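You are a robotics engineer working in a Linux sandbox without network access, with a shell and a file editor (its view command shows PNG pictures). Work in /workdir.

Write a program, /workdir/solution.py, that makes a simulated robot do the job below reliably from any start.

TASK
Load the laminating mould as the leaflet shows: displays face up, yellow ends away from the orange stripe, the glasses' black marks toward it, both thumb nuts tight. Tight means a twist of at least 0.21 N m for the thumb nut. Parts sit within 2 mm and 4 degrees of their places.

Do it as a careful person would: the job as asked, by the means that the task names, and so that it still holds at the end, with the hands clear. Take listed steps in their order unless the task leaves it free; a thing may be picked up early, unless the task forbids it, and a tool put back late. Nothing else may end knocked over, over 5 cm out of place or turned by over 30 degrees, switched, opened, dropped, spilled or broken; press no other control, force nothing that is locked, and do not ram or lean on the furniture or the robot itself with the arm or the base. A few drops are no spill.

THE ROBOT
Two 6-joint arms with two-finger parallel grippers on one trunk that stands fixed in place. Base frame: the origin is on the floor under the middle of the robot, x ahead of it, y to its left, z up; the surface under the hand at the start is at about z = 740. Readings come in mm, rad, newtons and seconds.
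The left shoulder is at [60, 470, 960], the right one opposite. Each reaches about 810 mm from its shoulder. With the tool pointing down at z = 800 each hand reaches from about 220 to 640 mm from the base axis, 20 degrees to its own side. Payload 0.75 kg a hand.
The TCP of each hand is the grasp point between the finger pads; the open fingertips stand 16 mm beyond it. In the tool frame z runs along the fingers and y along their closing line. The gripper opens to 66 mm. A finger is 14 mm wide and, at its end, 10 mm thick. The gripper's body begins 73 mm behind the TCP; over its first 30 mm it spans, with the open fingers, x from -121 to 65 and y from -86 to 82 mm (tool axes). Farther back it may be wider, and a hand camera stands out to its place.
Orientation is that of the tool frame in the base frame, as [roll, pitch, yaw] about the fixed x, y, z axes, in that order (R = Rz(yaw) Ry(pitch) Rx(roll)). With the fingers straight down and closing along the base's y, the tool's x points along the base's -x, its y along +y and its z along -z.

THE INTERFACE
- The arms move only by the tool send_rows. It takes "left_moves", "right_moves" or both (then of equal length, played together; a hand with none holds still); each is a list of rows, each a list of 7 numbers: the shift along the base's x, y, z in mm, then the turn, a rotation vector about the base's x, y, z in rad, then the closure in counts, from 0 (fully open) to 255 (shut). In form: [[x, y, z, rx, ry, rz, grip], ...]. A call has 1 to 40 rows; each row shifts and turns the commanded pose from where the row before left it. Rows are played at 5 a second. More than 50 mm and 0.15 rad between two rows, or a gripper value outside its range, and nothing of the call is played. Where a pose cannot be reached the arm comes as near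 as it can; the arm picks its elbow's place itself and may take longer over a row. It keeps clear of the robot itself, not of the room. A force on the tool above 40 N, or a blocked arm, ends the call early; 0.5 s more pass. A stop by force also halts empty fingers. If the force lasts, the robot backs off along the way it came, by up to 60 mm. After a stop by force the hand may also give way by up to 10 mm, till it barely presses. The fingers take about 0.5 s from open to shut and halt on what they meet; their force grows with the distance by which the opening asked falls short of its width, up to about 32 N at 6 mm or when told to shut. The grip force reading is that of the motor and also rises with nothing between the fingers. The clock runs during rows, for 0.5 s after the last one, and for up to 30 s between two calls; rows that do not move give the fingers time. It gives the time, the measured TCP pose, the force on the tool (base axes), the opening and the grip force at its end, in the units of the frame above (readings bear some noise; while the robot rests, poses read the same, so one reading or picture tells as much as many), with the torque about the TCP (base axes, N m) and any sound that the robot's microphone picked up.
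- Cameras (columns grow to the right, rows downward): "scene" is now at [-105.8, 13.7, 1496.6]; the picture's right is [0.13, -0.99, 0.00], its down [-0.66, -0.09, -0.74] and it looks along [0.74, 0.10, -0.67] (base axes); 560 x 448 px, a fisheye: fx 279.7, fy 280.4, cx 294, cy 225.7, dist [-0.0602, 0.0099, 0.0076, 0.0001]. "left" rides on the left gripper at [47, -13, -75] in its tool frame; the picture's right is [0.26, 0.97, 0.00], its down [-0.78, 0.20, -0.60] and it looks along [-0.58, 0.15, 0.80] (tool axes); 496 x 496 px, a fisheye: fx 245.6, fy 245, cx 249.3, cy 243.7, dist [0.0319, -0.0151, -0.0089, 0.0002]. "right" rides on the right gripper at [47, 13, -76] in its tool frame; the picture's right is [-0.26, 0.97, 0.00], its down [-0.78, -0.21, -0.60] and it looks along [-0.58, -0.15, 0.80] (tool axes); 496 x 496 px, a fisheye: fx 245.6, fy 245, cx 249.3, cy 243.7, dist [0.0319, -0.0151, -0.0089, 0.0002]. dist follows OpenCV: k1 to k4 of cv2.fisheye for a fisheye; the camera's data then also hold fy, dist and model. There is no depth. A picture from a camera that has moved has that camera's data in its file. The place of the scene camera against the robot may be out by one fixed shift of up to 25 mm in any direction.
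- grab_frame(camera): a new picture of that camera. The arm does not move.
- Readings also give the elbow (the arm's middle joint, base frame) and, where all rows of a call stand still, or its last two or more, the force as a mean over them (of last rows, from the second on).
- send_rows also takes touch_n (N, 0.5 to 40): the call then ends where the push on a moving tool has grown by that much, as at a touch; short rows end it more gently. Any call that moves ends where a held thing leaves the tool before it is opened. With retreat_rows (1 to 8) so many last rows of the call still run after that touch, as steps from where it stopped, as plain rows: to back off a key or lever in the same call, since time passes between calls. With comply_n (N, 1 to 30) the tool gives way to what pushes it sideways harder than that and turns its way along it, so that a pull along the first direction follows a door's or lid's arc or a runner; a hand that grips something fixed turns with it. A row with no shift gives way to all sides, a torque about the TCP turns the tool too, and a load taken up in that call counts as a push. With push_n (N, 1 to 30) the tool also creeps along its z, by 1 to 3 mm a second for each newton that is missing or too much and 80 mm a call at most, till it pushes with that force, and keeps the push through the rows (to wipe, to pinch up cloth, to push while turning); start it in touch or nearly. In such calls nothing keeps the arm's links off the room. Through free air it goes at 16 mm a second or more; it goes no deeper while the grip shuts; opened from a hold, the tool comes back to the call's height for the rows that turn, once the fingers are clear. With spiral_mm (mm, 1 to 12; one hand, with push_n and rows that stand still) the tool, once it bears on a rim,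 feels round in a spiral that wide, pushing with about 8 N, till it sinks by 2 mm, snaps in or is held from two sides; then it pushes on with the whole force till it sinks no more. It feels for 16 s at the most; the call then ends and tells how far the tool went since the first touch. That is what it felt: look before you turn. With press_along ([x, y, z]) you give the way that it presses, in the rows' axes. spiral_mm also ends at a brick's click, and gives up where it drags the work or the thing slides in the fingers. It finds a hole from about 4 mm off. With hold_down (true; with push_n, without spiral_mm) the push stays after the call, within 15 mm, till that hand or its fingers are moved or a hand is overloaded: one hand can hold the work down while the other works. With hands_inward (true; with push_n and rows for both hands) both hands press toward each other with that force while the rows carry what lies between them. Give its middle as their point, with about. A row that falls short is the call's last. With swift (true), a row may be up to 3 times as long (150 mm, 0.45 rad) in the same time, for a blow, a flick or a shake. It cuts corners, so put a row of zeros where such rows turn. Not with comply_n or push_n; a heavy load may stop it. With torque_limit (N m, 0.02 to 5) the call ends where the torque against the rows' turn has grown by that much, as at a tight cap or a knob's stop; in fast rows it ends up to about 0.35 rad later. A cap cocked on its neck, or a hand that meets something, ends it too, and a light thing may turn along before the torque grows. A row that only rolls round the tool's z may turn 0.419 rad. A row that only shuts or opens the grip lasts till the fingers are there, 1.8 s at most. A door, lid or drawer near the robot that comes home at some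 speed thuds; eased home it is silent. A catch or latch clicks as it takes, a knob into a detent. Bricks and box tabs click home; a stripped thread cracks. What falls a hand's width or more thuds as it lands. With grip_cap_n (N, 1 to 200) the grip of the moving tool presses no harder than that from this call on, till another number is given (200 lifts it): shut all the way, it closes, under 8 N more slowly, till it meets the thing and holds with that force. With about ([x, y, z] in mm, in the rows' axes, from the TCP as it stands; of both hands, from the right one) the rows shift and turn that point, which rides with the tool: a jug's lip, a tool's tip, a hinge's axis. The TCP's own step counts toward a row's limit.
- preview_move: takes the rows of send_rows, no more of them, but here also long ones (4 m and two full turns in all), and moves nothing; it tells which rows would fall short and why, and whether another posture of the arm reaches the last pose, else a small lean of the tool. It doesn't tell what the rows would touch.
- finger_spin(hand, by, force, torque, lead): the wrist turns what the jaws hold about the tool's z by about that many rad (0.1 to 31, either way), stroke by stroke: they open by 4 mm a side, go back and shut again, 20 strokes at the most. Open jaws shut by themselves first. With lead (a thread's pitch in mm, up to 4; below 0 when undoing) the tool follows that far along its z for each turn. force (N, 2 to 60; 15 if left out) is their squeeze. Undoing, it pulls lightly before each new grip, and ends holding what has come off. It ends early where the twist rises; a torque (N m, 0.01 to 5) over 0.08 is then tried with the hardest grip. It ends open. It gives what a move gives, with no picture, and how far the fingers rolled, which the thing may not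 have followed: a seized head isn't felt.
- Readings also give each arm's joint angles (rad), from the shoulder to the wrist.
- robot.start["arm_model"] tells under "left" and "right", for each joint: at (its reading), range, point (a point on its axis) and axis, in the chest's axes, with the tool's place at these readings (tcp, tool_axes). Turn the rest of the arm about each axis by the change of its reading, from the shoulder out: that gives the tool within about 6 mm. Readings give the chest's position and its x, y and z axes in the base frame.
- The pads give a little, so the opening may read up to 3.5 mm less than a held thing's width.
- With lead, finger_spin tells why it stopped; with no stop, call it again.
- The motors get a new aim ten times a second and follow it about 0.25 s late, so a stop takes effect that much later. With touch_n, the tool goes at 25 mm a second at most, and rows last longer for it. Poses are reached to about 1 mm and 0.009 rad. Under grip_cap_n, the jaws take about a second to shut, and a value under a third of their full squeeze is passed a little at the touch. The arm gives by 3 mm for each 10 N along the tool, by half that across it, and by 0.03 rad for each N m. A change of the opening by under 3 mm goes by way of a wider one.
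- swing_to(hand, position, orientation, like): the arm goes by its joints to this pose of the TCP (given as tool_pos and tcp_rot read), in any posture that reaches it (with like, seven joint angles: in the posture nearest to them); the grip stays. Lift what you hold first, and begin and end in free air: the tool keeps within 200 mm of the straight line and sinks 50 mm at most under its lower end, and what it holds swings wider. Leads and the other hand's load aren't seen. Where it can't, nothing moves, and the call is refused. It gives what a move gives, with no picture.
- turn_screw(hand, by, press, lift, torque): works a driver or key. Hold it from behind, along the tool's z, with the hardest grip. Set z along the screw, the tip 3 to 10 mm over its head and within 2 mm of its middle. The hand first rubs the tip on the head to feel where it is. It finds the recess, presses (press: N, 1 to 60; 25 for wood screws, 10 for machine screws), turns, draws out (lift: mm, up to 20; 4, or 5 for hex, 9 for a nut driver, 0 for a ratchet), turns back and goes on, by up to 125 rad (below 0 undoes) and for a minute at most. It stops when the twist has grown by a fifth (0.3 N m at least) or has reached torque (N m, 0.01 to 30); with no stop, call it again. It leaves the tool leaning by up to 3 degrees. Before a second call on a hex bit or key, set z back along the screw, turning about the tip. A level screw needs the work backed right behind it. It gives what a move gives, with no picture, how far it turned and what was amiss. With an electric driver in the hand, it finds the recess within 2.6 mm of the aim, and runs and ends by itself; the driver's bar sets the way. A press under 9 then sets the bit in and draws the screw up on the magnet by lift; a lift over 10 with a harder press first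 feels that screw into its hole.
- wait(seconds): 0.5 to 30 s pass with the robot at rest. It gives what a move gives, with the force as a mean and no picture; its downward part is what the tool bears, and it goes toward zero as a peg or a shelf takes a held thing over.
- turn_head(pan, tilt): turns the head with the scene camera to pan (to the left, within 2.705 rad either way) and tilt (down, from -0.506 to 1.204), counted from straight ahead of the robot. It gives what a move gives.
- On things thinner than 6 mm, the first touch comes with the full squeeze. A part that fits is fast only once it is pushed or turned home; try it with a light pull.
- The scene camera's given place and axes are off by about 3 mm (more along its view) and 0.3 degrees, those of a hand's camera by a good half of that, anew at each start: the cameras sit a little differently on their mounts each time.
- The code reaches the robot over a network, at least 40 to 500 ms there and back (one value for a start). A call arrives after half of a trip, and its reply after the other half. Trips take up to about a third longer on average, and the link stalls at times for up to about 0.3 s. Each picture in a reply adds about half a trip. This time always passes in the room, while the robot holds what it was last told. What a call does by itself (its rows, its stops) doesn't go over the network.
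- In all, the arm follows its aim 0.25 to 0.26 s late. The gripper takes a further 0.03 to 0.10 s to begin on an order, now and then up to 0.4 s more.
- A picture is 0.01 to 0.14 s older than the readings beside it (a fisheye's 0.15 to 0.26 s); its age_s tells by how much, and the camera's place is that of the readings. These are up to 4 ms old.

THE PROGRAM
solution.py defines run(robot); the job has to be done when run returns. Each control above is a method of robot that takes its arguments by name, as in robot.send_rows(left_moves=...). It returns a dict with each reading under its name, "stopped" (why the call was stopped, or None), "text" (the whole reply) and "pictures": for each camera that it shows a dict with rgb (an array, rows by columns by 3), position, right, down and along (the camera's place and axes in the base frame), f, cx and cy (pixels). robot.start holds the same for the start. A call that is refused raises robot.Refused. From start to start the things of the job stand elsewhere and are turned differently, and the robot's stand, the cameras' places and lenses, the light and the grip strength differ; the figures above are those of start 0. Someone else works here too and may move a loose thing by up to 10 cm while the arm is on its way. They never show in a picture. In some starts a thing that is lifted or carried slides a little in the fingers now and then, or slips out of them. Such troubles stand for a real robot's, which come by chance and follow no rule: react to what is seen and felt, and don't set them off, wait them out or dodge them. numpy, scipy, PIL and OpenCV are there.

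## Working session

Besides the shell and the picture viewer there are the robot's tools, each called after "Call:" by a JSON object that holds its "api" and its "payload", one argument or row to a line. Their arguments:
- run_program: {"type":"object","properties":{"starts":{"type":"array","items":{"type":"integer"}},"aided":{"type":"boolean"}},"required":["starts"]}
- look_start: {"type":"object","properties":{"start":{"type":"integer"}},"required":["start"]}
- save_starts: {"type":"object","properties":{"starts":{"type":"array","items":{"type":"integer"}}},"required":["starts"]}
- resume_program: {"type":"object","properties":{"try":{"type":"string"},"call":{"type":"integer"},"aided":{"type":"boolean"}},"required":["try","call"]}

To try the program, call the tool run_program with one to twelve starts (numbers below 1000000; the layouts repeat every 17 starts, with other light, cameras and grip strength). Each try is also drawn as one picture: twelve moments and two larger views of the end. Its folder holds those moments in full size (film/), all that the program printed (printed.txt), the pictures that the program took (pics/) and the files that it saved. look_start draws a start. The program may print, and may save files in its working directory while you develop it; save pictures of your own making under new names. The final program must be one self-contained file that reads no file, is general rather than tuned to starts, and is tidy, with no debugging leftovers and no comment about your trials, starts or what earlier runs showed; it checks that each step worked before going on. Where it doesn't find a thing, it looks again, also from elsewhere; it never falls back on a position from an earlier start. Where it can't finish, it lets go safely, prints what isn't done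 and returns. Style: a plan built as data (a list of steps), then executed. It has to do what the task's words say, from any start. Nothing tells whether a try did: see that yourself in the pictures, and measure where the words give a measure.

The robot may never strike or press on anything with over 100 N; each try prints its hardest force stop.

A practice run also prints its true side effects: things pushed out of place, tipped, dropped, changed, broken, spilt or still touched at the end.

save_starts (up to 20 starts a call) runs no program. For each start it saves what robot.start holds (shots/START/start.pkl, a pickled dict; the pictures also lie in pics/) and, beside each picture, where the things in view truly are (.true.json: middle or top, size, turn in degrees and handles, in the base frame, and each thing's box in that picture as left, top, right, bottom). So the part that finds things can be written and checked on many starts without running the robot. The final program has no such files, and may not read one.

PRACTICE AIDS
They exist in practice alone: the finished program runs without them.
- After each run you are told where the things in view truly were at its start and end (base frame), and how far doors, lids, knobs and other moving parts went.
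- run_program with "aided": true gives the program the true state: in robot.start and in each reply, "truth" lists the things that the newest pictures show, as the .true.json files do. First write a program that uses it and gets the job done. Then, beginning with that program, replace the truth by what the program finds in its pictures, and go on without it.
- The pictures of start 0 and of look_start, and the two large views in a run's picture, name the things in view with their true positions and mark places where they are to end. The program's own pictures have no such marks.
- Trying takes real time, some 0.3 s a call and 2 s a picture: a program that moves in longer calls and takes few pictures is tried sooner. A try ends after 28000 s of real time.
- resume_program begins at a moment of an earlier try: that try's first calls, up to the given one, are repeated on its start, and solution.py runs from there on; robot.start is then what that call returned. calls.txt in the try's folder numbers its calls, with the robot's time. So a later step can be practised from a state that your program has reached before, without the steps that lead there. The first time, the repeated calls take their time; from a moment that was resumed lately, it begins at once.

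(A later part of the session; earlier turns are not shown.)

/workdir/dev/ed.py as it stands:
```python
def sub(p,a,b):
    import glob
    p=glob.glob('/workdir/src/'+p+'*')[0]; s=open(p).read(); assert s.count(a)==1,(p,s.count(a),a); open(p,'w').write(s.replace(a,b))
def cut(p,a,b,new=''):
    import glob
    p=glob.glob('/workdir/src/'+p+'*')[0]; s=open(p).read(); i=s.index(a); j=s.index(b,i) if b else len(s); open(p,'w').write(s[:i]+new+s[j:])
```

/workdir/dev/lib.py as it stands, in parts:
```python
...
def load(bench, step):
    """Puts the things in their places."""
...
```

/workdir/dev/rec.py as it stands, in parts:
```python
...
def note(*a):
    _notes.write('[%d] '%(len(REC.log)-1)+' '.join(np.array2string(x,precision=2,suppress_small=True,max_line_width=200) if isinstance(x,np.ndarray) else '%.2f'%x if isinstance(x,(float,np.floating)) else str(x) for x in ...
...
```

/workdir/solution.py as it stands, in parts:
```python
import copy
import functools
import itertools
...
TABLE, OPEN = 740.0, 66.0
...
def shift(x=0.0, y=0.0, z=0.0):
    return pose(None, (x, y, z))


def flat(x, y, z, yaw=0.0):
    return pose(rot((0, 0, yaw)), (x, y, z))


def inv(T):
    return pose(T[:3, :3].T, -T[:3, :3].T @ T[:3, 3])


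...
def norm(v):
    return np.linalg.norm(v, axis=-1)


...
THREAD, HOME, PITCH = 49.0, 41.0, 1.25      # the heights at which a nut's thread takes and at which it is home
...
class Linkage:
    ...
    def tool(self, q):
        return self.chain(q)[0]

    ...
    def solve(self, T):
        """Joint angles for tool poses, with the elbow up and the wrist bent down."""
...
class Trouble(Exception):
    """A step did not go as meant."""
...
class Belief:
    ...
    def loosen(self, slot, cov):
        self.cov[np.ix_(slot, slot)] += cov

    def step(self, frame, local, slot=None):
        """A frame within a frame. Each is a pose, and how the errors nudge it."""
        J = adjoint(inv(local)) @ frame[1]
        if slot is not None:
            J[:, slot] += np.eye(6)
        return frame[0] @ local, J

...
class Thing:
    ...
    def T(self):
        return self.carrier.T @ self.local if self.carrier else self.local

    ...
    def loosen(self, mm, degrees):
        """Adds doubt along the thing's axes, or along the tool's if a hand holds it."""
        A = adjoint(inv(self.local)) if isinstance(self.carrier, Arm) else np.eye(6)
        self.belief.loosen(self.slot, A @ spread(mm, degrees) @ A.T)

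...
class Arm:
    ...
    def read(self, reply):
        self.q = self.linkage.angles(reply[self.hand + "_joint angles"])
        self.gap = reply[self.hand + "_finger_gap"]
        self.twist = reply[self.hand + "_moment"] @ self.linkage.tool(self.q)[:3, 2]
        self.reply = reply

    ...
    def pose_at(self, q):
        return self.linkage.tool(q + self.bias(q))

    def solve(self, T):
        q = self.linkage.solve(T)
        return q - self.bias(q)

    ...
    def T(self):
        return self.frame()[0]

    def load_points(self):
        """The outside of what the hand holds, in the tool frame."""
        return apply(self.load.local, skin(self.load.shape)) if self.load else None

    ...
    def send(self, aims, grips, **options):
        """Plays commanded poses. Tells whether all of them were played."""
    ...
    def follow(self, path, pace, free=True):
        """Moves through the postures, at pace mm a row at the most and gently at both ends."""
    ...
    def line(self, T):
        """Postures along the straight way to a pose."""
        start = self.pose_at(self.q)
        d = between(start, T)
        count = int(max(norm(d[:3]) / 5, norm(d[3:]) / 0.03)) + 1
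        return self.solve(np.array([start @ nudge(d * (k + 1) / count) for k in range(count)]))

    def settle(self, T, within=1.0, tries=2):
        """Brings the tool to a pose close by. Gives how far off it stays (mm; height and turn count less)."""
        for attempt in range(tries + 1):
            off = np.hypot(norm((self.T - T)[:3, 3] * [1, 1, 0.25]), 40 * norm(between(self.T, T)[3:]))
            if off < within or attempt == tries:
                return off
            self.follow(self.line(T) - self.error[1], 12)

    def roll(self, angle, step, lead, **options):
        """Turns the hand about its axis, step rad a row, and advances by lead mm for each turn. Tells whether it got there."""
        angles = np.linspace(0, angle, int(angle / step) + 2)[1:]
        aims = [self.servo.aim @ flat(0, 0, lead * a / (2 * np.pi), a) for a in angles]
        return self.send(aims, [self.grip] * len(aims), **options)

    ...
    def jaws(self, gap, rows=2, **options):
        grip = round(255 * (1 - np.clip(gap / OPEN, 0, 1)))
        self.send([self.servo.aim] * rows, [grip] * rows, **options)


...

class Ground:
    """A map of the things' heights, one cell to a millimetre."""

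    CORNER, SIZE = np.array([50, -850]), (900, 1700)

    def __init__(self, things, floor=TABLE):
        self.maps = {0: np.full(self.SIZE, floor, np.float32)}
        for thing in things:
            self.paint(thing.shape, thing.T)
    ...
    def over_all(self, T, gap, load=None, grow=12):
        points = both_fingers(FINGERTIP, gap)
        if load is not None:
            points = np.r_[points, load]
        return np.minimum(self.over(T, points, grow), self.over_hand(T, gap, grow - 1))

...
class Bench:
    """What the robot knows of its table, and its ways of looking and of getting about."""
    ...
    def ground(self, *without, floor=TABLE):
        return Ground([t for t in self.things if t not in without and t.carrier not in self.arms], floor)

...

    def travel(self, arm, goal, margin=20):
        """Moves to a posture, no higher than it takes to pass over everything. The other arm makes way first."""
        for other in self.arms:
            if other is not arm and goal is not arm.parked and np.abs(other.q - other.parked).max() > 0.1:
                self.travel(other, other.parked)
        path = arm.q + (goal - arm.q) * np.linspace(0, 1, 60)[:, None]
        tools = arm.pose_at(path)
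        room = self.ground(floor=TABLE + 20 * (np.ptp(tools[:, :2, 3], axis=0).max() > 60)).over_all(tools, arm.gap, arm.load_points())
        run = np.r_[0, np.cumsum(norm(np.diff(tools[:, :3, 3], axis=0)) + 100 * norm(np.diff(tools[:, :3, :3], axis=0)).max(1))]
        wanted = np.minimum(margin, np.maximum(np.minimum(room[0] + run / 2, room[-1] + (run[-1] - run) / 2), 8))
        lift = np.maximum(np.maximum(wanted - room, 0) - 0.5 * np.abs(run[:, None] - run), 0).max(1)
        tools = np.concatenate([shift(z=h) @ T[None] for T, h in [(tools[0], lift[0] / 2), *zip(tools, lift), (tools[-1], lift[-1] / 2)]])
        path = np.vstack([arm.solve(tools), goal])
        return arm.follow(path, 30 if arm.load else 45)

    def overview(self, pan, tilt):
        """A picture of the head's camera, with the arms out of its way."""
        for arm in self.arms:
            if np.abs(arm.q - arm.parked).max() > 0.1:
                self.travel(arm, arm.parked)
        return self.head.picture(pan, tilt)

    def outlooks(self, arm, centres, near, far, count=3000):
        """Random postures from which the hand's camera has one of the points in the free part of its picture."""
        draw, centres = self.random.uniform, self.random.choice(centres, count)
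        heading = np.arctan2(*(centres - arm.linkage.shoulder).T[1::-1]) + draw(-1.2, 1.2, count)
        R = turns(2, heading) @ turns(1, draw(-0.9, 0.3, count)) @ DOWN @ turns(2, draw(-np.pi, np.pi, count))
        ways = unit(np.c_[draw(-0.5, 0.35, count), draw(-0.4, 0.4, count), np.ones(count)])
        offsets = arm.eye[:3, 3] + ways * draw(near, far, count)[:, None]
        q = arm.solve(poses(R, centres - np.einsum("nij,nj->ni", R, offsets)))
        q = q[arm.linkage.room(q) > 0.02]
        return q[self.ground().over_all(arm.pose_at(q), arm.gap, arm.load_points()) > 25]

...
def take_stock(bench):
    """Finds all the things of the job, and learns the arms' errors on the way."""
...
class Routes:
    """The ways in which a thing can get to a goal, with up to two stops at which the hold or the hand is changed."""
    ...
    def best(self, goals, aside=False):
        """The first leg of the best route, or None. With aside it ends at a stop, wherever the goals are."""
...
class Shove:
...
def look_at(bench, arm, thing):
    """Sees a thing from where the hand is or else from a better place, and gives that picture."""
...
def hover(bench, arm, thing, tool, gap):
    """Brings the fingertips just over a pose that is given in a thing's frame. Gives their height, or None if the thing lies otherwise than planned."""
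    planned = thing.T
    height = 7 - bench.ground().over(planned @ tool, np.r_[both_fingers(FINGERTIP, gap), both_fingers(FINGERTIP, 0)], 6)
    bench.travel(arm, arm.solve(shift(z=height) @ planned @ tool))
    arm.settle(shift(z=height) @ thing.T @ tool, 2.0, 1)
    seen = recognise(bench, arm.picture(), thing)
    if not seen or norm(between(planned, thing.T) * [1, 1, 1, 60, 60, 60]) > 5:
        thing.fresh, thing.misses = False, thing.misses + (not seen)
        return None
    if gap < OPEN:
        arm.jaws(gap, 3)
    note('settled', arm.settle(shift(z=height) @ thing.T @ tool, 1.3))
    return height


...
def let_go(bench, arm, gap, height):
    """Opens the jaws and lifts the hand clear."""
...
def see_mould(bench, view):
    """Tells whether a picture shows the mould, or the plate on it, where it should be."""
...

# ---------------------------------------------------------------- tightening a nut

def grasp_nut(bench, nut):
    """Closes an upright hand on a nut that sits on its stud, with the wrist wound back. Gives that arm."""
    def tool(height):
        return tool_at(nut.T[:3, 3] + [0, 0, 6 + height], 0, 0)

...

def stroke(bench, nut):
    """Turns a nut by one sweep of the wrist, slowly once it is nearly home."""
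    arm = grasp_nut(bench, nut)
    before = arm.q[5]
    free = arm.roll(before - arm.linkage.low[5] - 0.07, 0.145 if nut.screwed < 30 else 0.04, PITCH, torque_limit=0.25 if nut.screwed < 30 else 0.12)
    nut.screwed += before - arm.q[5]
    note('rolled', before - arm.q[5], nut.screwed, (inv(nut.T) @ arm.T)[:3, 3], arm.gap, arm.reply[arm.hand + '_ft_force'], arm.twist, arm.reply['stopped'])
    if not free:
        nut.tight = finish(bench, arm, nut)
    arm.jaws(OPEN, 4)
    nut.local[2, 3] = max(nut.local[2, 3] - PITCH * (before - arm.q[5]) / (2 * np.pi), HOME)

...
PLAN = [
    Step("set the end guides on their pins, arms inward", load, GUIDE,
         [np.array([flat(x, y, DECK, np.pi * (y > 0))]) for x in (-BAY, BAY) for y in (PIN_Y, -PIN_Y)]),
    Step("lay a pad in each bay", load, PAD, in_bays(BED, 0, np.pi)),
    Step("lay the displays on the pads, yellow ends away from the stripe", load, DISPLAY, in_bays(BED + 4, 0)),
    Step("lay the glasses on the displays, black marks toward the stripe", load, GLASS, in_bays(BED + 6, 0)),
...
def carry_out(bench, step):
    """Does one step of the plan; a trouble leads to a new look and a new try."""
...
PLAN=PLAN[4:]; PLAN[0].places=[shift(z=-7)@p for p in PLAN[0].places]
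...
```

```bash
cd /workdir && cat src/70_holds.py src/72_routes.py src/74_shoves.py; cat dev/e7.py dev/rec.py dev/build.py dev/n.sh
```

```text
# ---------------------------------------------------------------- ways to hold a thing

@dataclass
class Grip:
    """How a kind of thing is held."""
    width: float            # between the fingers
    force: float            # N
    press: float            # how much deeper than its hold the hand is sent
    release: float          # the opening at which it is let go
    drop: float             # how high over its place in the mould it is let go, to slide home on the pins or guides
    aside: float = 1.7      # how far to the side of that it may then be,
    above: float = 4.5      # and how far above


GRIPS = {GUIDE: Grip(14.2, 20, 0, 22, 10, 1.9), PLATE: Grip(19.4, 40, 0, 34, 1, 3.4, 6.5), NUT: Grip(30, 15, 0, OPEN, 0, 3.4, 2.0),
         PAD: Grip(58, 10, 2.5, OPEN, 8), DISPLAY: Grip(58, 10, 2.5, OPEN, 5), GLASS: Grip(58, 10, 2.5, OPEN, 3.5)}
LEANS = (0, -0.15, 0.15, -0.3, 0.3, -0.45, 0.45, -0.6, -0.74, -0.87)


def tool_at(point, spin, lean):
    """The tool's pose with its fingertips' lowest edge at a point. Without spin the fingers close along y;
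    they lean about that line, below 0 with the camera's side down."""
    R = turns(2, spin) @ turns(1, lean) @ DOWN
    return pose(R, np.array(point) - R @ [-7 * np.sign(lean), 0, TIP])


class Holds:
    """Poses of the tool in a thing's frame, before and after the jaws have turned the thing straight;
    the opening at which they come down, what they hold between them, and how risky each is."""

    def __init__(self, before, after, gap, width, risk):
        self.before, self.after, self.gap, self.width, self.risk = (np.array(a) for a in (before, after, gap, width, risk))

    def __getitem__(self, i):
        return Holds(self.before[i], self.after[i], self.gap[i], self.width[i], self.risk[i])


@functools.cache
def holds(kind, plain=False):
    """The ways to hold a kind of thing; the plain ones are those for a thing that lies clear of others."""
    found = []

    def offer(point, spins, gap, risk, skew=0.0, roll=0.0, width=GRIPS[kind].width):
        for spin, lean in itertools.product(spins, LEANS) if risk <= (0 if plain else 3.5) else ():
            after = pose(turns(1, roll), (0, 0, -29 * abs(roll))) @ tool_at(point, spin, lean)
            before = shift(*point) @ flat(0, 0, 0, skew) @ inv(shift(*point)) @ after
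            droop = abs(lean) * norm(np.array(point[:2])) / 15 * (kind in SHEETS)
            found.append((before, after, gap, width, risk + 1.6 * lean ** 2 + droop))

    along, across = (0, np.pi), (np.pi / 2, -np.pi / 2)
    if kind in SHEETS:
        for y, skew, roll in itertools.product((0, -10, 10, -20, 20, -32, 32), (0, -0.11, 0.11, -0.22, 0.22), (0, -0.06, 0.06, -0.12, 0.12)):
            offer((0, y, 0), across, OPEN, (y / 25) ** 2 + 40 * skew ** 2 + 80 * roll ** 2, skew, roll)
    elif kind is GUIDE:
        for x, z, gap, skew in itertools.product((0, -9, 9), (8, 12), (34, 24), (0, -0.3, 0.3, -0.6, 0.6)):
            if gap > 30 or not skew:
                offer((x, 0, z), along, gap + 15 * abs(skew), abs(x) / 25 + (z - 8) / 8 + (34 - gap) / 25 + 3 * skew ** 2, skew)
    elif kind is PLATE:
        offer((0, 0, 17), across, 40, 0)
        offer((0, 0, 19), along, OPEN, 2.0, width=63.6)
    else:
        for gap in (46, 38):
            offer((0, 0, 6), np.arange(12) * np.pi / 6, gap, (46 - gap) / 25)
    return Holds(*zip(*found))


def reach(arm, tools, lift=28):
    """How risky it is to work at each pose of the tool: endless if it, or the place above it, is at the arm's limits."""
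    outward = 4 * unit((tools[..., :3, 3] - arm.linkage.shoulder) * [1, 1, 0])
    low, high = (arm.solve(poses(tools[..., :3, :3], tools[..., :3, 3] + outward + [0, 0, up])) for up in (-3, lift))
    room = np.minimum(arm.linkage.room(low), arm.linkage.room(high))
    return np.where((room > 0) & (np.abs(high - low).max(-1) < 0.5), 0.6 * np.exp(-np.maximum(room, 0) / 0.06), np.inf)


class Surroundings:
    """What stands about a thing that is to be taken or put down."""

    def __init__(self, bench, thing, *without):
        others = [other for other in bench.things if other not in (thing, *without) and other.carrier not in bench.arms]
        self.thing, self.ground = thing, Ground(others)
        self.loose = Ground([other for other in others if other.kind not in (REST, MOULD) and other.carrier is None], 0)

    def risk(self, arm, tools, gap, width):
        """How risky it is for the fingers to come down, or to open, at each pose of the tool."""
        risk = reach(arm, tools)
        gap, width = np.broadcast_to(gap, risk.shape), np.broadcast_to(width, risk.shape)
        for opening, held in set(zip(gap[risk < np.inf], width[risk < np.inf])):
            chosen = (risk < np.inf) & (gap == opening) & (width == held)
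            risk[chosen] += self.crowding(tools[chosen], opening, held)
        return risk

    def crowding(self, tools, gap, width):
        kind = self.thing.kind
        tips = np.r_[both_fingers(FINGERTIP, gap), both_fingers(FINGERTIP, width)]
        near, wide = (self.ground.over(tools, tips, grow) for grow in (1, 3))
        hand = self.ground.over_hand(tools, gap) - GRIPS[kind].press
        risk = np.where(hand > 0, 0.5 * np.exp(-np.maximum(hand, 0) / 4), np.inf)
        if kind not in SHEETS:
            return np.where(near > -1, risk + 0.8 * (wide < 0) + 0.8 * (near < 0), np.inf)
        bite = kind.height + np.minimum(self.ground.over(tools, both_fingers(FINGERTIP, width + 1), 1), near + 1.5)
        risk += np.interp(bite, (0, 1, 3), (3, 0.5, 0)) + 1.0 * (kind.height + wide < -1.5)
        return np.where(bite > -0.2, risk + 2.0 * (self.loose.over(tools, tips, 2) < GRIPS[kind].press + 0.5), np.inf)

# ---------------------------------------------------------------- routes: which hand, which hold, and which stops on the way

STOP_RISK = 2.0


def free_spots(bench, around, count=350):
    """Poses in which the thing would stand firmly and clear of others: on the table, the sheet rest or the press plate."""
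    kind, draw = around.thing.kind, bench.random.uniform
    places = np.c_[draw(LOW, HIGH, (6000, 2)), np.zeros(6000)]
    places = places[bench.top.bare(places) & (around.loose.height(places, 18) == 0)]
    spots, under = poses(turns(2, draw(-np.pi, np.pi, len(places))), places), skin(kind.shape)
    points = np.float32(under @ np.swapaxes(spots[:, :3, :3], 1, 2) + places[:, None])
    spots[:, 2, 3] = z = (around.ground.height(points, 3) - under[:, 2]).max(1)
    touching = around.ground.height(points) - under[:, 2] > z[:, None] - 0.7
    firm = np.ones(len(spots), bool)
    for way in disc(0, 0, 1, 8):
        extent = under[:, :2] @ way
        firm &= np.where(touching, extent, 0).max(1) >= min(11, 0.9 * extent[under[:, 2] == 0].max())
    off_mould = Ground([bench.mould], 0).height(points, 12).max(1) == 0
    on_plate = (kind is NUT) & (np.abs(z - TABLE - 41) < 5)
    clear = bench.top.bare(points).all(1) & (around.loose.height(points, 18).max(1) == 0) & (off_mould | on_plate)
    return spots[firm & clear][:count]


def spots_across(bench, around):
    """Poses in which a sheet would lie across both bays of the mould, where both hands get at it."""
    offered = lattice((-6, 0, 6), (-0.3, -0.15, 0, 0.15, 0.3), (-np.pi / 2, np.pi / 2))
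    return np.array([around.ground.resting(bench.mould.T @ flat(0, y, BED, skew + way), 25) for y, skew, way in offered])


@dataclass
class Leg:
    """One carry: the hand, its hold, and where it puts the thing."""
    risk: float
    thing: Thing
    arm: Arm
    hold: Holds
    to: np.ndarray
    final: bool


class Routes:
    """The ways in which a thing can get to a goal, with up to two stops at which the hold or the hand is changed."""

    def __init__(self, bench, thing, *without):
        self.bench, self.thing, self.kind = bench, thing, thing.kind
        self.around = Surroundings(bench, thing, *without)
        self.plain = holds(self.kind, True)

    def spots(self):
        spots = free_spots(self.bench, self.around)
        return np.r_[spots, spots_across(self.bench, self.around)] if self.kind in SHEETS else spots

    def at_spots(self):
        return {arm: self.setting(arm, self.spots, self.plain) for arm in self.bench.arms}

    def setting(self, arm, places, held):
        """The risk of putting the thing down, for each place and each hold."""
        gap = np.minimum(GRIPS[self.kind].release - GRIPS[self.kind].width + held.width, OPEN)
        return self.around.risk(arm, places[:, None] @ held.after, gap, held.width)

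    def finishing(self, arm, goals, held):
        """The same for the goals, where the hand should be upright: for a nut it has to be."""
        lean = np.arccos(np.clip(-held.after[:, 2, 2], -1, 1))
        risk = self.setting(arm, shift(z=GRIPS[self.kind].drop) @ goals, held) + 2.5 * lean ** 2
        return np.where((lean > 0.12) & (self.kind is NUT), np.inf, risk)

    def remaining(self, goals):
        """For each spot, the risk of getting from it to a goal."""
        left = np.full(len(self.spots), np.inf)
        for _ in range(2):
            ways = []
            for arm, at in self.at_spots.items():
                onward = np.minimum(self.finishing(arm, goals, self.plain).min(0), (at + left[:, None]).min(0, initial=np.inf))
                ways.append((at + self.plain.risk + onward).min(1))
            left = STOP_RISK + np.minimum(*ways)
        return left

    def takings(self, arm):
        """The better holds in which a hand can take the thing where it lies, each with its whole risk."""
        offered = holds(self.kind)
        risk = offered.risk + self.around.risk(arm, self.thing.T @ offered.before, offered.gap, offered.width)
        risk += self.thing.misses * self.bench.random.uniform(0.5, 1.5, len(risk))
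        order = np.argsort(risk)[:np.isfinite(risk).sum()]
        order = order[np.sort(np.unique(offered.after[order, :3, :3].round(3).reshape(len(order), 9), axis=0, return_index=True)[1])]
        found = offered[order]
        found.risk = risk[order]
        return found

    def safest(self, arm, held, places, onward, final):
        risk = held.risk + onward + norm(places[:, None, :2, 3] - self.thing.T[:2, 3]) / 1500
        place, hold = np.unravel_index(risk.argmin(), risk.shape)
        return Leg(risk.min(), self.thing, arm, held[hold], places[place], final)

    def best(self, goals, aside=False):
        """The first leg of the best route, or None. With aside it ends at a stop, wherever the goals are."""
        carrier, legs = self.thing.carrier, []
        if carrier in self.bench.arms:
            held = inv(self.thing.local)
            held[2, 3] -= min(apply(held, both_fingers(FINGERTIP, carrier.gap))[:, 2].min(), 0)
            choices = {carrier: Holds([held], [held], [OPEN], [carrier.hold.width], [0.0])}
        else:
            choices = {arm: self.takings(arm) for arm in self.bench.arms}
        choices = {arm: held for arm, held in choices.items() if len(held.risk)}
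        for arm, held in choices.items() if not aside else ():
            legs.append(self.safest(arm, held, goals, self.finishing(arm, goals, held), True))
        least = min((held.risk.min() for held in choices.values()), default=np.inf)
        if min((leg.risk for leg in legs), default=np.inf) > least + STOP_RISK + 0.5 and len(self.spots):
            left = np.minimum(self.remaining(goals), 50 if aside or carrier in self.bench.arms else np.inf)
            left[aside & (norm(self.spots[:, :2, 3] - self.bench.mould.T[:2, 3]) < 80)] = np.inf
            for arm, held in choices.items():
                legs.append(self.safest(arm, held, self.spots, self.setting(arm, shift(z=2) @ self.spots, held) + left[:, None], False))
        return min((leg for leg in legs if leg.risk < np.inf), key=lambda leg: leg.risk, default=None)

# ---------------------------------------------------------------- drawing a sheet to where it can be taken

@dataclass
class Shove:
    """Both fingertips press on a sheet and draw it along. The poses are given in the sheet's frame at the start."""
    risk: float
    thing: Thing
    arm: Arm
    gap: float
    tools: np.ndarray
    to: np.ndarray


def slid(T, x, y, yaw):
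    return pose(turns(2, yaw) @ T[:3, :3], T[:3, 3] + [x, y, 0])


def sliding(ground, start, move):
    """The poses through which a sheet goes when it is drawn along, or None if it would run into something."""
    steps = int((norm(move[:2]) + 60 * abs(move[2])) / 4) + 1
    path = [start]
    for _ in range(steps):
        T = slid(path[-1], *move / steps)
        rim = apply(T, GLASS.shape.points[~GLASS.shape.marked] * [1, 1, 0])
        before = path[-1][2, 3] - (rim[:, :2] - path[-1][:2, 3]) @ path[-1][:2, 2] / path[-1][2, 2]
        if (ground.height(rim, 1) > np.maximum(rim[:, 2], before) + 1.3).any():
            return None
        path.append(ground.resting(T, 25))


def pressings(around, arm, path):
    """The ways in which a hand can press on a sheet all along its path: (risk, gap, the tool's poses)."""
    for spin in np.arange(24) * np.pi / 12:
        across = (path @ flat(0, 0, 0, spin))[:, :3, 1]
        level = unit(np.cross(across, [0, 0, 1]))
        frames = poses(np.stack([level, across, np.cross(level, across)], 2), (path @ [0, 0, around.thing.kind.height, 1])[:, :3])
        gap = min(OPEN, 2 * (20 / max(abs(np.sin(spin)), 0.1) - 10))
        for lean in (0.3, -0.3, 0.45, -0.45, -0.6, -0.74, -0.87):
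            tools = frames @ tool_at((0, 0, 0), 0, lean)
            risk = reach(arm, tools).max()
            if risk < np.inf and around.ground.over_hand(tools, gap).min() > 5:
                yield risk + lean ** 2 + (OPEN - gap) / 40, gap, tools


def best_shove(bench, sheet):
    """The safest way to draw a sheet to a place where a hand can take it, or None."""
    routes, start = Routes(bench, sheet), sheet.T
    around, plain = routes.around, routes.plain

    def taking(places):
        return np.min([(routes.setting(arm, places, plain) + plain.risk).min(1) for arm in bench.arms], 0)

    moves = bench.random.uniform(-1, 1, (3000, 3)) * [140, 140, 0.9] * bench.random.uniform(0.3, 1, (3000, 1))
    moves = moves[(norm(moves[:, :2]) > 70 * np.abs(moves[:, 2])) & (norm(moves[:, :2]) > 12)]
    moves = moves[np.argsort(norm(moves[:, :2]) + 60 * np.abs(moves[:, 2]))]
    ends = np.array([flat(*start[:2, 3] + move[:2], start[2, 3], yaw_of(start) + move[2]) for move in moves])
    within_reach = np.min([reach(arm, ends[:, None] @ plain.after).min(1) for arm in bench.arms], 0) < np.inf
    found, rim = [], at_height(SHEET, 0)
    for move, end in zip(moves[within_reach], ends[within_reach]):
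        if len(found) < 40 and bench.top.bare(apply(end, rim)).all() and (path := sliding(around.ground, start, move)) is not None:
            risk = np.minimum(taking(path[[-1, len(path) * 3 // 4]]), [np.inf, 6]) @ [0.7, 0.3]
            crossed = (around.loose.height(apply(end, SHEET_FACE), 3) > 0).mean()
            if risk < np.inf:
                found.append((risk + len(path) / 16 + 4 * crossed, path))
    shoves = []
    for risk, path in sorted(found, key=lambda f: f[0])[:5]:
        for arm in bench.arms:
            shoves += [Shove(1.5 + sheet.shoves + risk + more, sheet, arm, gap, inv(start) @ tools, inv(start) @ path[-1])
                       for more, gap, tools in pressings(around, arm, path)]
    return min(shoves, key=lambda shove: shove.risk, default=None)


def next_move(bench, thing, goals, aside=False):
    """What to do next to get a thing to a goal: carry it, draw it along, or carry a neighbour out of the way."""
    leg = Routes(bench, thing).best(goals(thing), aside)
    if thing.carrier in bench.arms or leg and leg.hold.risk < 3:
        return leg
    moves = [(leg.hold.risk, leg)] if leg else []
    if thing.kind in SHEETS and (shove := best_shove(bench, thing)):
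        moves.append((shove.risk, shove))
    for other in bench.neighbours(thing):
        if not other.under:
            then = Routes(bench, thing, other).best(goals(thing), aside)
            first = then and then.hold.risk < 3 and Routes(bench, other).best(goals(other), True)
            if first:
                moves.append((then.hold.risk + first.hold.risk + STOP_RISK, first))
    return min(moves, key=lambda move: move[0], default=(0, None))[1]

PLAN=PLAN[4:]; PLAN[0].places=[shift(z=-7)@p for p in PLAN[0].places]
_n=[0]
def finish(bench, arm, nut):
    h=arm.hand; _n[0]+=1
    arm.picture(); arm.jaws(OPEN,4); nut.local[2,3]=HOME; grasp_nut(bench,nut)
    q0=arm.q[5]; c=0
    def go(a):
        nonlocal c; c+=a
        aim=arm.servo.aim@flat(0,0,0,a); arm.send([aim]*3,[arm.grip]*3)
        note('tq %.2f %.3f %.2f'%(c,q0-arm.q[5],arm.twist),arm.gap,arm.reply['stopped'] or '',[l for l in arm.reply['text'].split('\n') if 'sound' in l or 'heard' in l] or '')
        return abs(arm.twist)
    for k in range(25):
        if go(0.04)>(0.4 if _n[0]==1 else 1.0): break
    arm.picture()
    if _n[0]==1:
        for k in range(8): go(-0.03)
        arm.picture()
        for k in range(14):
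            if go(0.04)>0.4: break
    return True
_run0=run
def probe(robot):
    import pickle
    B=Bench(robot); rnd=np.random.default_rng(1); out=[]
    for arm in B.arms:
        side=np.sign(arm.linkage.shoulder[1]); n=0; A=arm.linkage.tool(arm.q)
        while n<350:
            p=np.array([rnd.uniform(220,400),side*rnd.uniform(-250,500),rnd.uniform(745,850)])
            T=tool_at(p,rnd.uniform(-np.pi,np.pi),rnd.uniform(-0.87,0.45)); q=arm.linkage.solve(T)
            if arm.linkage.room(q)<0.02: continue
            n+=1; path=arm.linkage.tool(arm.q+(q-arm.q)*np.linspace(0,1,7)[:,None])
            path[1:-1,2,3]+=0
            rows=[[*(b[:3,3]-a[:3,3]),*rotvec(b[:3,:3]@a[:3,:3].T),0] for a,b in zip(path,path[1:])]
            try: t=robot.robot.preview_move(**{arm.hand+'_moves':[[float(x) for x in r[:6]]+[0] for r in rows]})['text']
            except Exception as e: t='REFUSED '+str(e)
            out.append((arm.hand,T,q,t))
    pickle.dump(out,open('probe.pkl','wb'))
def run(robot):
    m=[t for t in robot.start['truth'] if 'mould' in t['name']][0]
    (probe if abs(m['centre'][1]+47)<3 else _run0)(robot)

import pickle as _pickle, time as _time, traceback as _tb
D6=np.array([1,1,1,57.3,57.3,57.3])
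def describe(m):
    t=m.thing; s=t.kind.name.split()[-1][:3]+'(%d,%d,%.1f)'%tuple(t.T[:3,3]-[0,0,740])+m.arm.hand[0].upper()+('*' if t.fresh else '')+('H' if t.carrier is m.arm else '')
    if isinstance(m,Shove): d=(t.T@m.to); return s+' SHOVE%.1f[%d,%d,%d]g%d'%(m.risk,*(d[:2,3]-t.T[:2,3]),np.degrees(yaw_of(m.to)),m.gap)
    H=m.hold.after; lean=np.arcsin(H[2,0]); sk=np.degrees(norm(between(m.hold.before,H)[3:])); p=apply(H,[0,0,TIP])
    return s+' %.1f/%.1f'%(m.hold.risk,m.risk)+(' l%.2f'%lean if abs(lean)>.01 else '')+(' s%d'%sk if sk>1 else '')+(' r%.2f'%H[2,1] if abs(H[2,1])>.01 else '')+' p%d,%d,%d'%tuple(p)+(' >' if not m.final else ' =')+'(%d,%d,%d)'%tuple(m.to[:3,3]-[0,0,740])
class _Rec:
    def __init__(s,robot): s.robot=robot; s.start=robot.start; s.Refused=robot.Refused; s.old=[]; s.resume(); s.log=[('start',{},s.start)]
    def resume(s):
        if s.start['time']>1:
            run,call=open('/workdir/dev/resume.txt').read().split()
            s.old=_pickle.load(open(f'/workdir/runs/{run}/log.pkl','rb'))[:int(call)+1]; s.start=s.old[0][2]
    def __getattr__(s,name):
        def call(**kw):
            if len(s.log)<len(s.old):
                e=s.old[len(s.log)]; assert e[0]==name and set(e[1])==set(kw),('diverged',len(s.log),name,e[0]); s.log.append(e); return e[2]
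            r=getattr(s.robot,name)(**kw); s.log.append((name,kw,r))
            if r.get('stopped') or 'out of reach' in r.get('text','') or 'sound' in r.get('text',''): note('!!',name,r.get('stopped'),[l for l in r['text'].split('\n') if 'reach' in l or 'sound' in l])
            return r
        return call
_run=run
_notes=open('notes.txt','w')
REC=None
def note(*a):
    _notes.write('[%d] '%(len(REC.log)-1)+' '.join(np.array2string(x,precision=2,suppress_small=True,max_line_width=200) if isinstance(x,np.ndarray) else '%.2f'%x if isinstance(x,(float,np.floating)) else str(x) for x in a)+'\n'); _notes.flush()
_sight=Bench.sight
def _sight2(s,view,thing,least=0.5):
    out=_sight(s,view,thing,least); e=REC.log[-1]
    if e[0]=='grab_frame' and view.rgb is np.asarray(e[2]['pictures'][e[1]['camera']]['rgb']):
        e[2].update(cam=view.camera()[0],things=[(t.kind.name,t.T) for t in s.things if t.kind is not BOARD])
    return out
Bench.sight=_sight2
def run(robot):
    global REC
    REC=_Rec(robot)
    try: _run(REC)
    except Exception: print(_tb.format_exc()[-900:])
    finally: _pickle.dump(REC.log,open('log.pkl','wb')); note('END cpu',_time.process_time())
import glob,sys
parts=[open(f).read() for f in sorted(glob.glob('/workdir/src/[0-8]*.py'))]
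open('/workdir/dev/lib.py','w').write(''.join(parts))
if len(sys.argv)>1:
    open('/workdir/solution.py','w').write(''.join(parts)+''.join(open(f).read() for f in sys.argv[1:]))
#!/bin/bash
# n.sh run from to [all]
awk -F'[][]' -v a=${2:-67} -v b=${3:-99999} '$2>=a && $2<=b' /workdir/runs/$1/notes.txt | if [ -z "$4" ]; then grep -v "best \|stack \|  fit .*\] $\|  lay"; else grep -v "best \|stack "; fi | cut -c1-${W:-260}
```

```bash
cd /workdir && ls runs | tail -30; grep -h "tq\|rolled" runs/019_start2/notes.txt | cut -c1-150 | head -70; cat dev/t35.py; cat dev/ed.py
```

```text
012_start12
012_start13
012_start16
012_start2
012_start3
012_start4
012_start5
012_start7
012_start8
013_start1
013_start11
013_start5
014_start1
014_start11
014_start5
015_start1
015_start11
015_start14
015_start9
016_start1
016_start11
016_start14
016_start9
017_start9
018_start14
018_start9
019_start0
019_start14
019_start2
019_start4
[171] rolled 5.96 5.96 [ 0.17 -1.24 20.22] 27.10 [-0.3, 1.9, -1.6] -0.08 None
[180] rolled 5.96 11.92 [ 0.17  0.56 21.53] 28.90 [2.2, 1.9, -0.2] -0.14 None
[188] rolled 5.96 17.88 [ 0.01  0.21 22.84] 27.10 [1.9, 1.9, 0.0] -0.09 None
[196] rolled 5.97 23.84 [ 0.99 -1.49 22.  ] 28.60 [-1.0, -0.4, 0.4] -0.04 None
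[205] rolled 5.96 29.81 [ 0.9  -0.75 22.  ] 27.10 [1.0, 1.2, -0.2] -0.08 None
[213] rolled 5.96 35.77 [-0.09 -0.43 21.81] 28.70 [2.9, 3.0, 1.1] -0.12 None
[223] rolled 2.33 38.09 [ 1.2  -0.18 21.8 ] 27.10 [-0.6, -1.2, 0.2] 0.07 stopped in row 19 (right hand): the torque grew by the amount asked; the comm
[231] tq 0.04 0.029 -0.33 27.20  
[232] tq 0.08 0.070 -0.31 27.20  
[233] tq 0.12 0.104 -0.37 27.20  
[234] tq 0.16 0.139 -0.38 27.20  
[235] tq 0.20 0.181 -0.40 27.20  
[237] tq 0.17 0.181 -0.13 27.20  
[238] tq 0.14 0.159 0.32 27.10  
[239] tq 0.11 0.131 0.37 27.10  
[240] tq 0.08 0.104 0.36 27.10  
[241] tq 0.05 0.071 0.34 27.10  
[242] tq 0.02 0.045 0.32 27.10  
[243] tq -0.01 0.007 0.27 27.10  
[244] tq -0.04 -0.025 0.27 27.10  
[246] tq 0.00 -0.018 -0.28 27.10  
[247] tq 0.04 0.021 -0.32 27.10  
[248] tq 0.08 0.061 -0.36 27.10  
[249] tq 0.12 0.101 -0.37 27.10  
[250] tq 0.16 0.138 -0.37 27.10  
[251] tq 0.20 0.174 -0.39 27.10  
[252] tq 0.24 0.207 -0.57 27.10  
[260] rolled 5.96 5.96 [-0.74 -0.12 21.75] 27.10 [-0.4, 2.9, -0.9] -0.06 None
[268] rolled 5.95 11.91 [-0.12 -0.07 22.88] 28.90 [0.2, 1.7, -0.4] -0.08 None
[276] rolled 5.98 17.88 [ 0.15 -0.75 22.18] 26.90 [-0.2, -0.6, 0.2] -0.09 None
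[284] rolled 5.95 23.84 [-1.15 -0.8  22.1 ] 28.90 [0.2, -2.1, -1.0] -0.12 None
[294] rolled 5.96 29.80 [-3.32 -2.73 20.43] 26.70 [-2.5, 1.7, -0.2] -0.08 None
[302] rolled 5.96 35.76 [-0.14 -1.36 23.69] 28.80 [0.8, 0.2, 0.2] -0.06 None
[310] rolled 2.15 37.91 [ 0.21  0.41 23.23] 26.80 [0.3, 0.1, 0.5] 0.12 stopped in row 15 (left hand): the torque grew by the amount asked; the command
[318] tq 0.04 0.028 -0.30 28.50  
[319] tq 0.08 0.070 -0.28 28.50  
[320] tq 0.12 0.112 -0.28 28.50  
[321] tq 0.16 0.147 -0.31 28.50  
[322] tq 0.20 0.175 -0.50 28.70  
[323] tq 0.24 0.218 -0.43 28.80  
[324] tq 0.28 0.251 -0.45 29.00  
[325] tq 0.32 0.304 -0.36 29.00  
[326] tq 0.36 0.342 -0.36 29.00  
[327] tq 0.40 0.386 -0.29 29.00  
[328] tq 0.44 0.429 -0.24 28.60  
[329] tq 0.48 0.471 -0.18 28.70  
[330] tq 0.52 0.515 -0.11 28.40  
[331] tq 0.56 0.555 -0.09 28.50  
[332] tq 0.60 0.586 -0.04 27.90  
[333] tq 0.64 0.632 -0.05 27.70  
[334] tq 0.68 0.675 0.06 27.30  
[335] tq 0.72 0.709 -0.20 27.00  
[336] tq 0.76 0.733 -0.46 27.00  
[337] tq 0.80 0.763 -0.72 26.90  
[338] tq 0.84 0.805 -0.66 27.40  
[339] tq 0.88 0.846 -0.59 27.70  
[340] tq 0.92 0.885 -0.58 27.80  
[341] tq 0.96 0.929 -0.56 28.30  
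[342] tq 1.00 0.972 -0.53 28.40  
import pickle,numpy as np,re
from lib import *
P=pickle.load(open('/workdir/runs/019_start0/probe.pkl','rb'))
S=pickle.load(open('/workdir/runs/019_start14/log.pkl','rb'))[0][2]
LK={h:Linkage(S['arm_model'][h],np.round(np.array(S['chest position']),-1)) for h in HANDS}
rows=[]
for h,T,q,t in P:
    if 'other arm' in t: continue
    bad='body' in t
    _,pts,_=LK[h].chain(q); w=pts[3]*[1,1 if h=='left' else -1,1]; e=pts[2]*[1,1 if h=='left' else -1,1]
    B=apply(T,BODY); m=re.search(r'short by ([\d.]+)',t)
    rows.append((bad,*w,*e,B[:,0].min(),T[0,3],float(m.group(1)) if m else 0))
R=np.array(rows); np.set_printoptions(precision=0,suppress=True,linewidth=200)
print(R[R[:,0]>0][np.argsort(R[R[:,0]>0][:,2])][:,[1,2,3,7,8,9]].T)
import cv2
im=np.full((700,1600,3),255,np.uint8)
for r in R:
    cv2.circle(im,(int(r[2]+250),int(700-r[1]*1.4)),4,(0,0,255) if r[0] else (0,160,0),-1)
    cv2.circle(im,(int(r[2]+1050),int(700-r[7]*1.4)),4,(0,0,255) if r[0] else (0,160,0),-1)
for x in range(0,500,50): cv2.line(im,(0,int(700-x*1.4)),(1600,int(700-x*1.4)),(200,200,200)); cv2.putText(im,str(x),(0,int(700-x*1.4)),0,0.5,0)
for y in range(-200,600,100):
  for o in (250,1050): cv2.line(im,(y+o,0),(y+o,700),(200,200,200)); cv2.putText(im,str(y),(y+o,20),0,0.5,0)
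cv2.imwrite('../pics/a.png',im)
Ts=np.array([T for h,T,q,t in P if 'other arm' not in t]); bad=R[:,0]>0
res=[]
for p in lattice(range(-160,161,10),range(-100,101,20),range(-260,1,10)):
    x=Ts[:,0,:3]@p+Ts[:,0,3]; thr=x[bad].max(); res.append(((x[~bad]<=thr).sum(),*p,thr))
res=np.array(sorted(res)); print(res[:8])
def sub(p,a,b):
    import glob
    p=glob.glob('/workdir/src/'+p+'*')[0]; s=open(p).read(); assert s.count(a)==1,(p,s.count(a),a); open(p,'w').write(s.replace(a,b))
def cut(p,a,b,new=''):
    import glob
    p=glob.glob('/workdir/src/'+p+'*')[0]; s=open(p).read(); i=s.index(a); j=s.index(b,i) if b else len(s); open(p,'w').write(s[:i]+new+s[j:])
```

```bash
cd /workdir/dev && export OMP_NUM_THREADS=1 OPENBLAS_NUM_THREADS=1 && python build.py && python t35.py && python - <<'E'
import json,glob,numpy as np
for i in range(17):
    t=json.load(open(glob.glob(f'/workdir/shots/{i}/pics/*scene*.true.json')[0]))
    t=t if isinstance(t,list) else t['things']
    m=[x for x in t if 'mould' in x['name']][0]
    print(i,{k:m[k] for k in m if k in('centre','yaw','turn','yaw_deg')})
E
```

```text
[[ 205.  126.  158.  243.  257.  235.  152.  249.  229.  222.  223.  114.  190.  178.  167.  238.  237.   99.  187.  225.   76.  120.  154.  216.  219.  227.  242.  232.  245.  237.  258.  252.]
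 [ -49.  -43.  -40.  -27.  -15.   -3.    6.   15.   23.   44.   56.   83.  118.  126.  139.  149.  164.  179.  193.  196.  241.  259.  272.  278.  340.  368.  443.  485.  517.  573.  584.  621.]
 [ 957.  945.  945.  958.  988.  924.  914.  974.  978.  968.  972.  901.  956.  968.  954.  958.  998.  922.  969.  971.  952.  939.  956. 1004.  986.  986.  978.  966.  948.  929.  929.  914.]
 [ 122.   96.  102.  142.  113.  153.  132.  133.  124.  118.  112.  105.  120.   60.   60.  139.  132.   97.   69.  126.   82.   96.   95.  113.  118.  107.  151.  136.  159.  129.  130.  161.]
 [ 249.  243.  239.  309.  234.  260.  275.  234.  221.  223.  218.  248.  250.  230.  234.  312.  228.  234.  221.  233.  221.  225.  233.  226.  230.  226.  242.  232.  245.  221.  227.  248.]
 [  13.   10.   28.    5.    3.    9.   18.    7.   21.   26.   19.   54.    4.   23.   43.   11.    3.   60.   53.   17.    6.   65.   25.    3.   12.   21.   19.   29.    3.   23.    9.    3.]]
[[ 107.  -30.    0.  -80.  257.]
 [ 108.  -30.    0.  -90.  256.]
 [ 112.  -30.    0. -100.  257.]
 [ 115.  -20.    0. -120.  253.]
 [ 118.  -20.    0. -110.  255.]
 [ 118.  -10.    0. -150.  251.]
 [ 119.  -10.    0. -160.  251.]
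 [ 120.  -40.    0.  -70.  259.]]
0 {'centre': [376.0, -47.0, 766.0], 'yaw': -79.0}
1 {'centre': [376.0, 135.0, 766.0], 'yaw': -90.0}
2 {'centre': [364.0, 21.0, 766.0], 'yaw': -93.0}
3 {'centre': [357.0, 159.0, 766.0], 'yaw': -85.0}
4 {'centre': [364.0, 34.0, 766.0], 'yaw': -86.0}
5 {'centre': [374.0, -105.0, 766.0], 'yaw': -99.0}
6 {'centre': [361.0, -8.0, 766.0], 'yaw': -90.0}
7 {'centre': [390.0, 7.0, 766.0], 'yaw': -91.0}
8 {'centre': [364.0, -91.0, 766.0], 'yaw': -87.0}
9 {'centre': [330.0, 25.0, 766.0], 'yaw': -90.0}
10 {'centre': [357.0, 35.0, 766.0], 'yaw': -87.0}
11 {'centre': [366.0, 38.0, 766.0], 'yaw': -90.0}
12 {'centre': [365.0, 31.0, 766.0], 'yaw': -91.0}
13 {'centre': [327.0, 70.0, 766.0], 'yaw': -88.0}
14 {'centre': [369.0, -74.0, 766.0], 'yaw': -90.0}
15 {'centre': [371.0, 37.0, 766.0], 'yaw': -95.0}
16 {'centre': [380.0, 25.0, 766.0], 'yaw': -90.0}
```

View /workdir/pics/a.png

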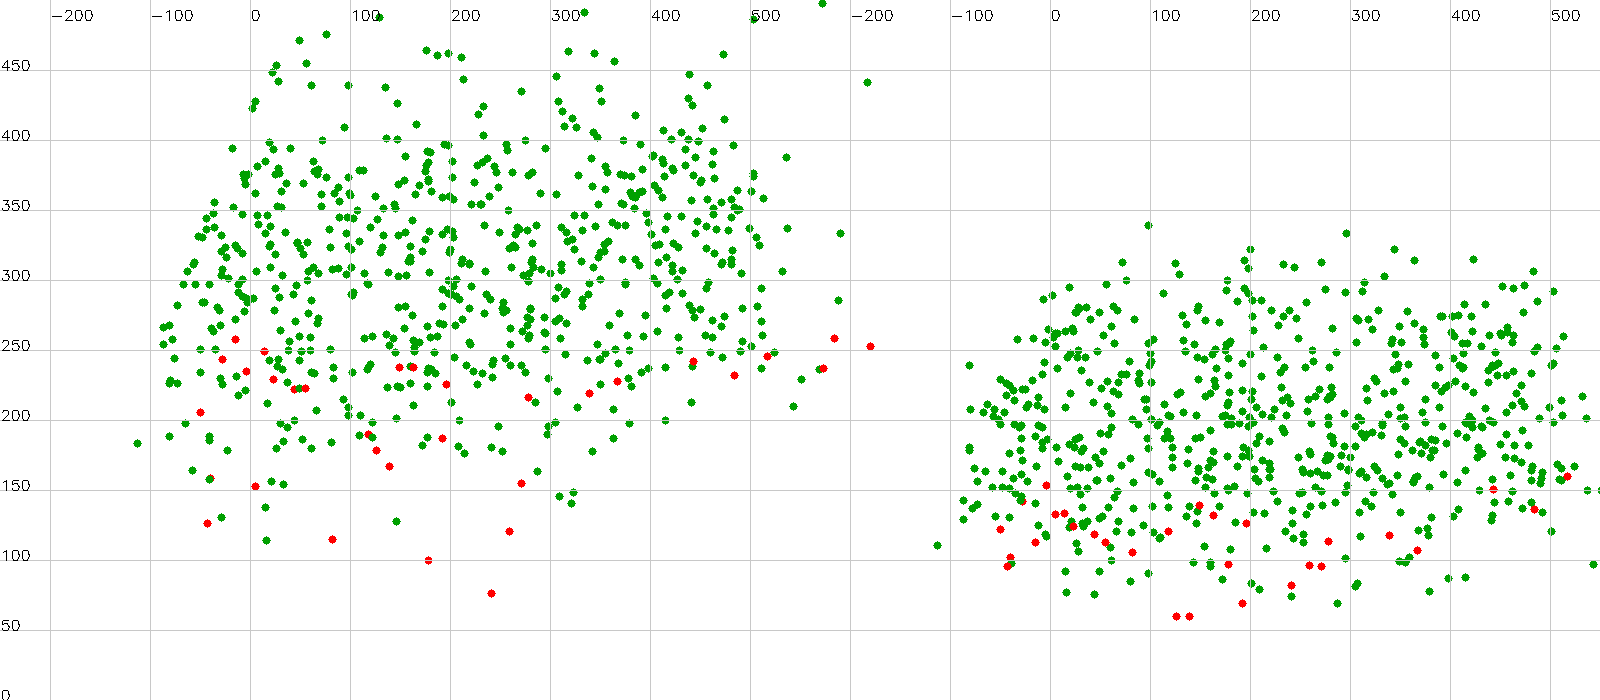

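```bash
cd /workdir/dev && python - <<'E'
from ed import *
cut('80','def stroke(bench, nut):',None,'''def drive_home(arm):
    """Turns on in small steps, as far as the wrist goes. Tells whether the nut resists with more than the twist that is asked."""
    twists = [0.0]
    while len(twists) < 25 and arm.q[5] > arm.linkage.low[5] + 0.1:
        arm.send([arm.servo.aim @ flat(0, 0, 0, 0.04)] * 3, [arm.grip] * 3)
        twists.append(-arm.twist)
        note('tq', arm.twist, arm.gap)
        if np.mean(twists[-2:]) > TIGHT + WRIST_FRICTION:
            return True
    return False


def stroke(bench, nut):
    """Turns a nut by one sweep of the wrist, slowly once it is nearly home."""
    arm = grasp_nut(bench, nut)
    before = arm.q[5]
    free = arm.roll(before - arm.linkage.low[5] - 0.07, 0.145 if nut.screwed < 30 else 0.07, PITCH, torque_limit=0.25 if nut.screwed < 30 else 0.18)
    note('rolled', before - arm.q[5], nut.screwed, (inv(nut.T) @ arm.T)[:3, 3], arm.gap, arm.reply[arm.hand + '_ft_force'], arm.twist, arm.reply['stopped'])
    resists = not free and drive_home(arm)
    nut.screwed += before - arm.q[5]
    nut.local[2, 3] = max(nut.local[2, 3] - PITCH * (before - arm.q[5]) / (2 * np.pi), HOME)
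    arm.jaws(OPEN, 4)
    if resists:
        arm.follow(arm.line(shift(z=25) @ arm.T), 8)
        nut.loosen([0.3, 0.3, 3], [0.3, 0.3, 15])
        see_mould(bench, look_at(bench, arm, nut))
        note('home?', nut.local[:3, 3])
        if nut.local[2, 3] > HOME + 3:
            raise Trouble("the thumb nut jams before it is home")
        nut.tight = True
''')
sub('80','''# ---------------------------------------------------------------- tightening a nut
''','''# ---------------------------------------------------------------- tightening a nut

TIGHT, WRIST_FRICTION = 0.21, 0.16      # N m; the wrist's friction shows in the twist that is read

''')
sub('80','''    note('settled', arm.settle(shift(z=height) @ thing.T @ tool, 1.3))
    return height
''','''    off = arm.settle(shift(z=height) @ thing.T @ tool, 1.3)
    note('settled', off)
    if off > 4:
        thing.misses += 1
        arm.jaws(OPEN, 3)
        raise Trouble(f"the hand does not get to the {thing.kind.name}")
    return height
''')
sub('70','''    room = np.minimum(arm.linkage.room(low), arm.linkage.room(high))
    return np.where((room > 0) & (np.abs(high - low).max(-1) < 0.5), 0.6 * np.exp(-np.maximum(room, 0) / 0.06), np.inf)
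''','''    room = np.minimum(arm.linkage.room(low), arm.linkage.room(high))
    risk = 0.6 * np.exp(-np.maximum(room, 0) / 0.06) + 2.5 * near_trunk(tools)
    return np.where((room > 0) & (np.abs(high - low).max(-1) < 0.5), risk, np.inf)
''')
sub('55','''class Ground:''','''def near_trunk(tools):
    """Whether the hand comes so near to the robot's body that the arm may stop short."""
    return tools[..., 0, :] @ [-30, 0, -80, 1] < 262


class Ground:''')
sub('60','''        q = q[arm.linkage.room(q) > 0.02]
''','''        q = q[(arm.linkage.room(q) > 0.02) & ~near_trunk(arm.linkage.tool(q))]
''')
cut('60','    def travel(self','    def overview','''    def way(self, arm, goal, margin):
        """Postures that lead to a goal, no higher than it takes to pass over everything by the margin."""
        path = arm.q + (goal - arm.q) * np.linspace(0, 1, 60)[:, None]
        tools = arm.pose_at(path)
        room = self.ground(floor=TABLE + 20 * (np.ptp(tools[:, :2, 3], axis=0).max() > 60)).over_all(tools, arm.gap, arm.load_points())
        run = np.r_[0, np.cumsum(norm(np.diff(tools[:, :3, 3], axis=0)) + 100 * norm(np.diff(tools[:, :3, :3], axis=0)).max(1))]
        wanted = np.minimum(margin, np.maximum(np.minimum(room[0] + 0.7 * run, room[-1] + 0.7 * (run[-1] - run)), 8))
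        lift = np.maximum(np.maximum(wanted - room, 0) - 0.5 * np.abs(run[:, None] - run), 0).max(1)
        tools = np.concatenate([shift(z=h) @ T[None] for T, h in [(tools[0], lift[0] / 2), *zip(tools, lift), (tools[-1], lift[-1] / 2)]])
        return np.vstack([arm.solve(tools), goal])

    def travel(self, arm, goal):
        """Moves to a posture, by a higher way if it is stopped. The other arm makes way first."""
        for other in self.arms:
            if other is not arm and goal is not arm.parked and np.abs(other.q - other.parked).max() > 0.1:
                self.travel(other, other.parked)
        for margin in (30, 90):
            if arm.follow(self.way(arm, goal, margin), 30 if arm.load else 45) or norm((arm.T - arm.pose_at(goal))[:3, 3]) < 15:
                return
        raise Trouble(f"the {arm.hand} arm does not get through")

''')
cut('85','def run(robot):',None,'''def set_down(bench, arm):
    """Lets go of what the hand still holds, just over a free spot or else over what lies below it."""
    thing = arm.load
    leg = Routes(bench, thing).best(thing.T[None], aside=True)
    if leg:
        bench.travel(arm, arm.solve(shift(z=30) @ leg.to @ inv(thing.local)))
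    arm.follow(arm.line(shift(z=2 - bench.ground().over_all(arm.T, arm.gap, arm.load_points(), 2)) @ arm.T), 6)
    let_go(bench, arm, OPEN, 50)


def withdraw(bench, arm):
    """Takes a hand away from the work, empty."""
    with contextlib.suppress(Trouble):
        if arm.load:
            set_down(bench, arm)
    with contextlib.suppress(Trouble):
        bench.travel(arm, arm.parked)


def run(robot):
    bench, left = Bench(robot), list(PLAN)
    try:
        take_stock(bench)
        while left:
            carry_out(bench, left[0])
            left.pop(0)
    except (Trouble, robot.Refused) as trouble:
        print(f"Stopped: {trouble}. Not done:", "; ".join(step.text for step in left))
    for arm in sorted(bench.arms, key=lambda arm: arm.load is None):
        withdraw(bench, arm)
''')
sub('10','import copy\n','import contextlib\nimport copy\n')
E
python build.py rec.py; cd ..; python -c "import ast;ast.parse(open('solution.py').read())"; free -m
```

```text
               total        used        free      shared  buff/cache   available
Mem:            3987         368        3428          13         416        3618
Swap:              0           0           0
```

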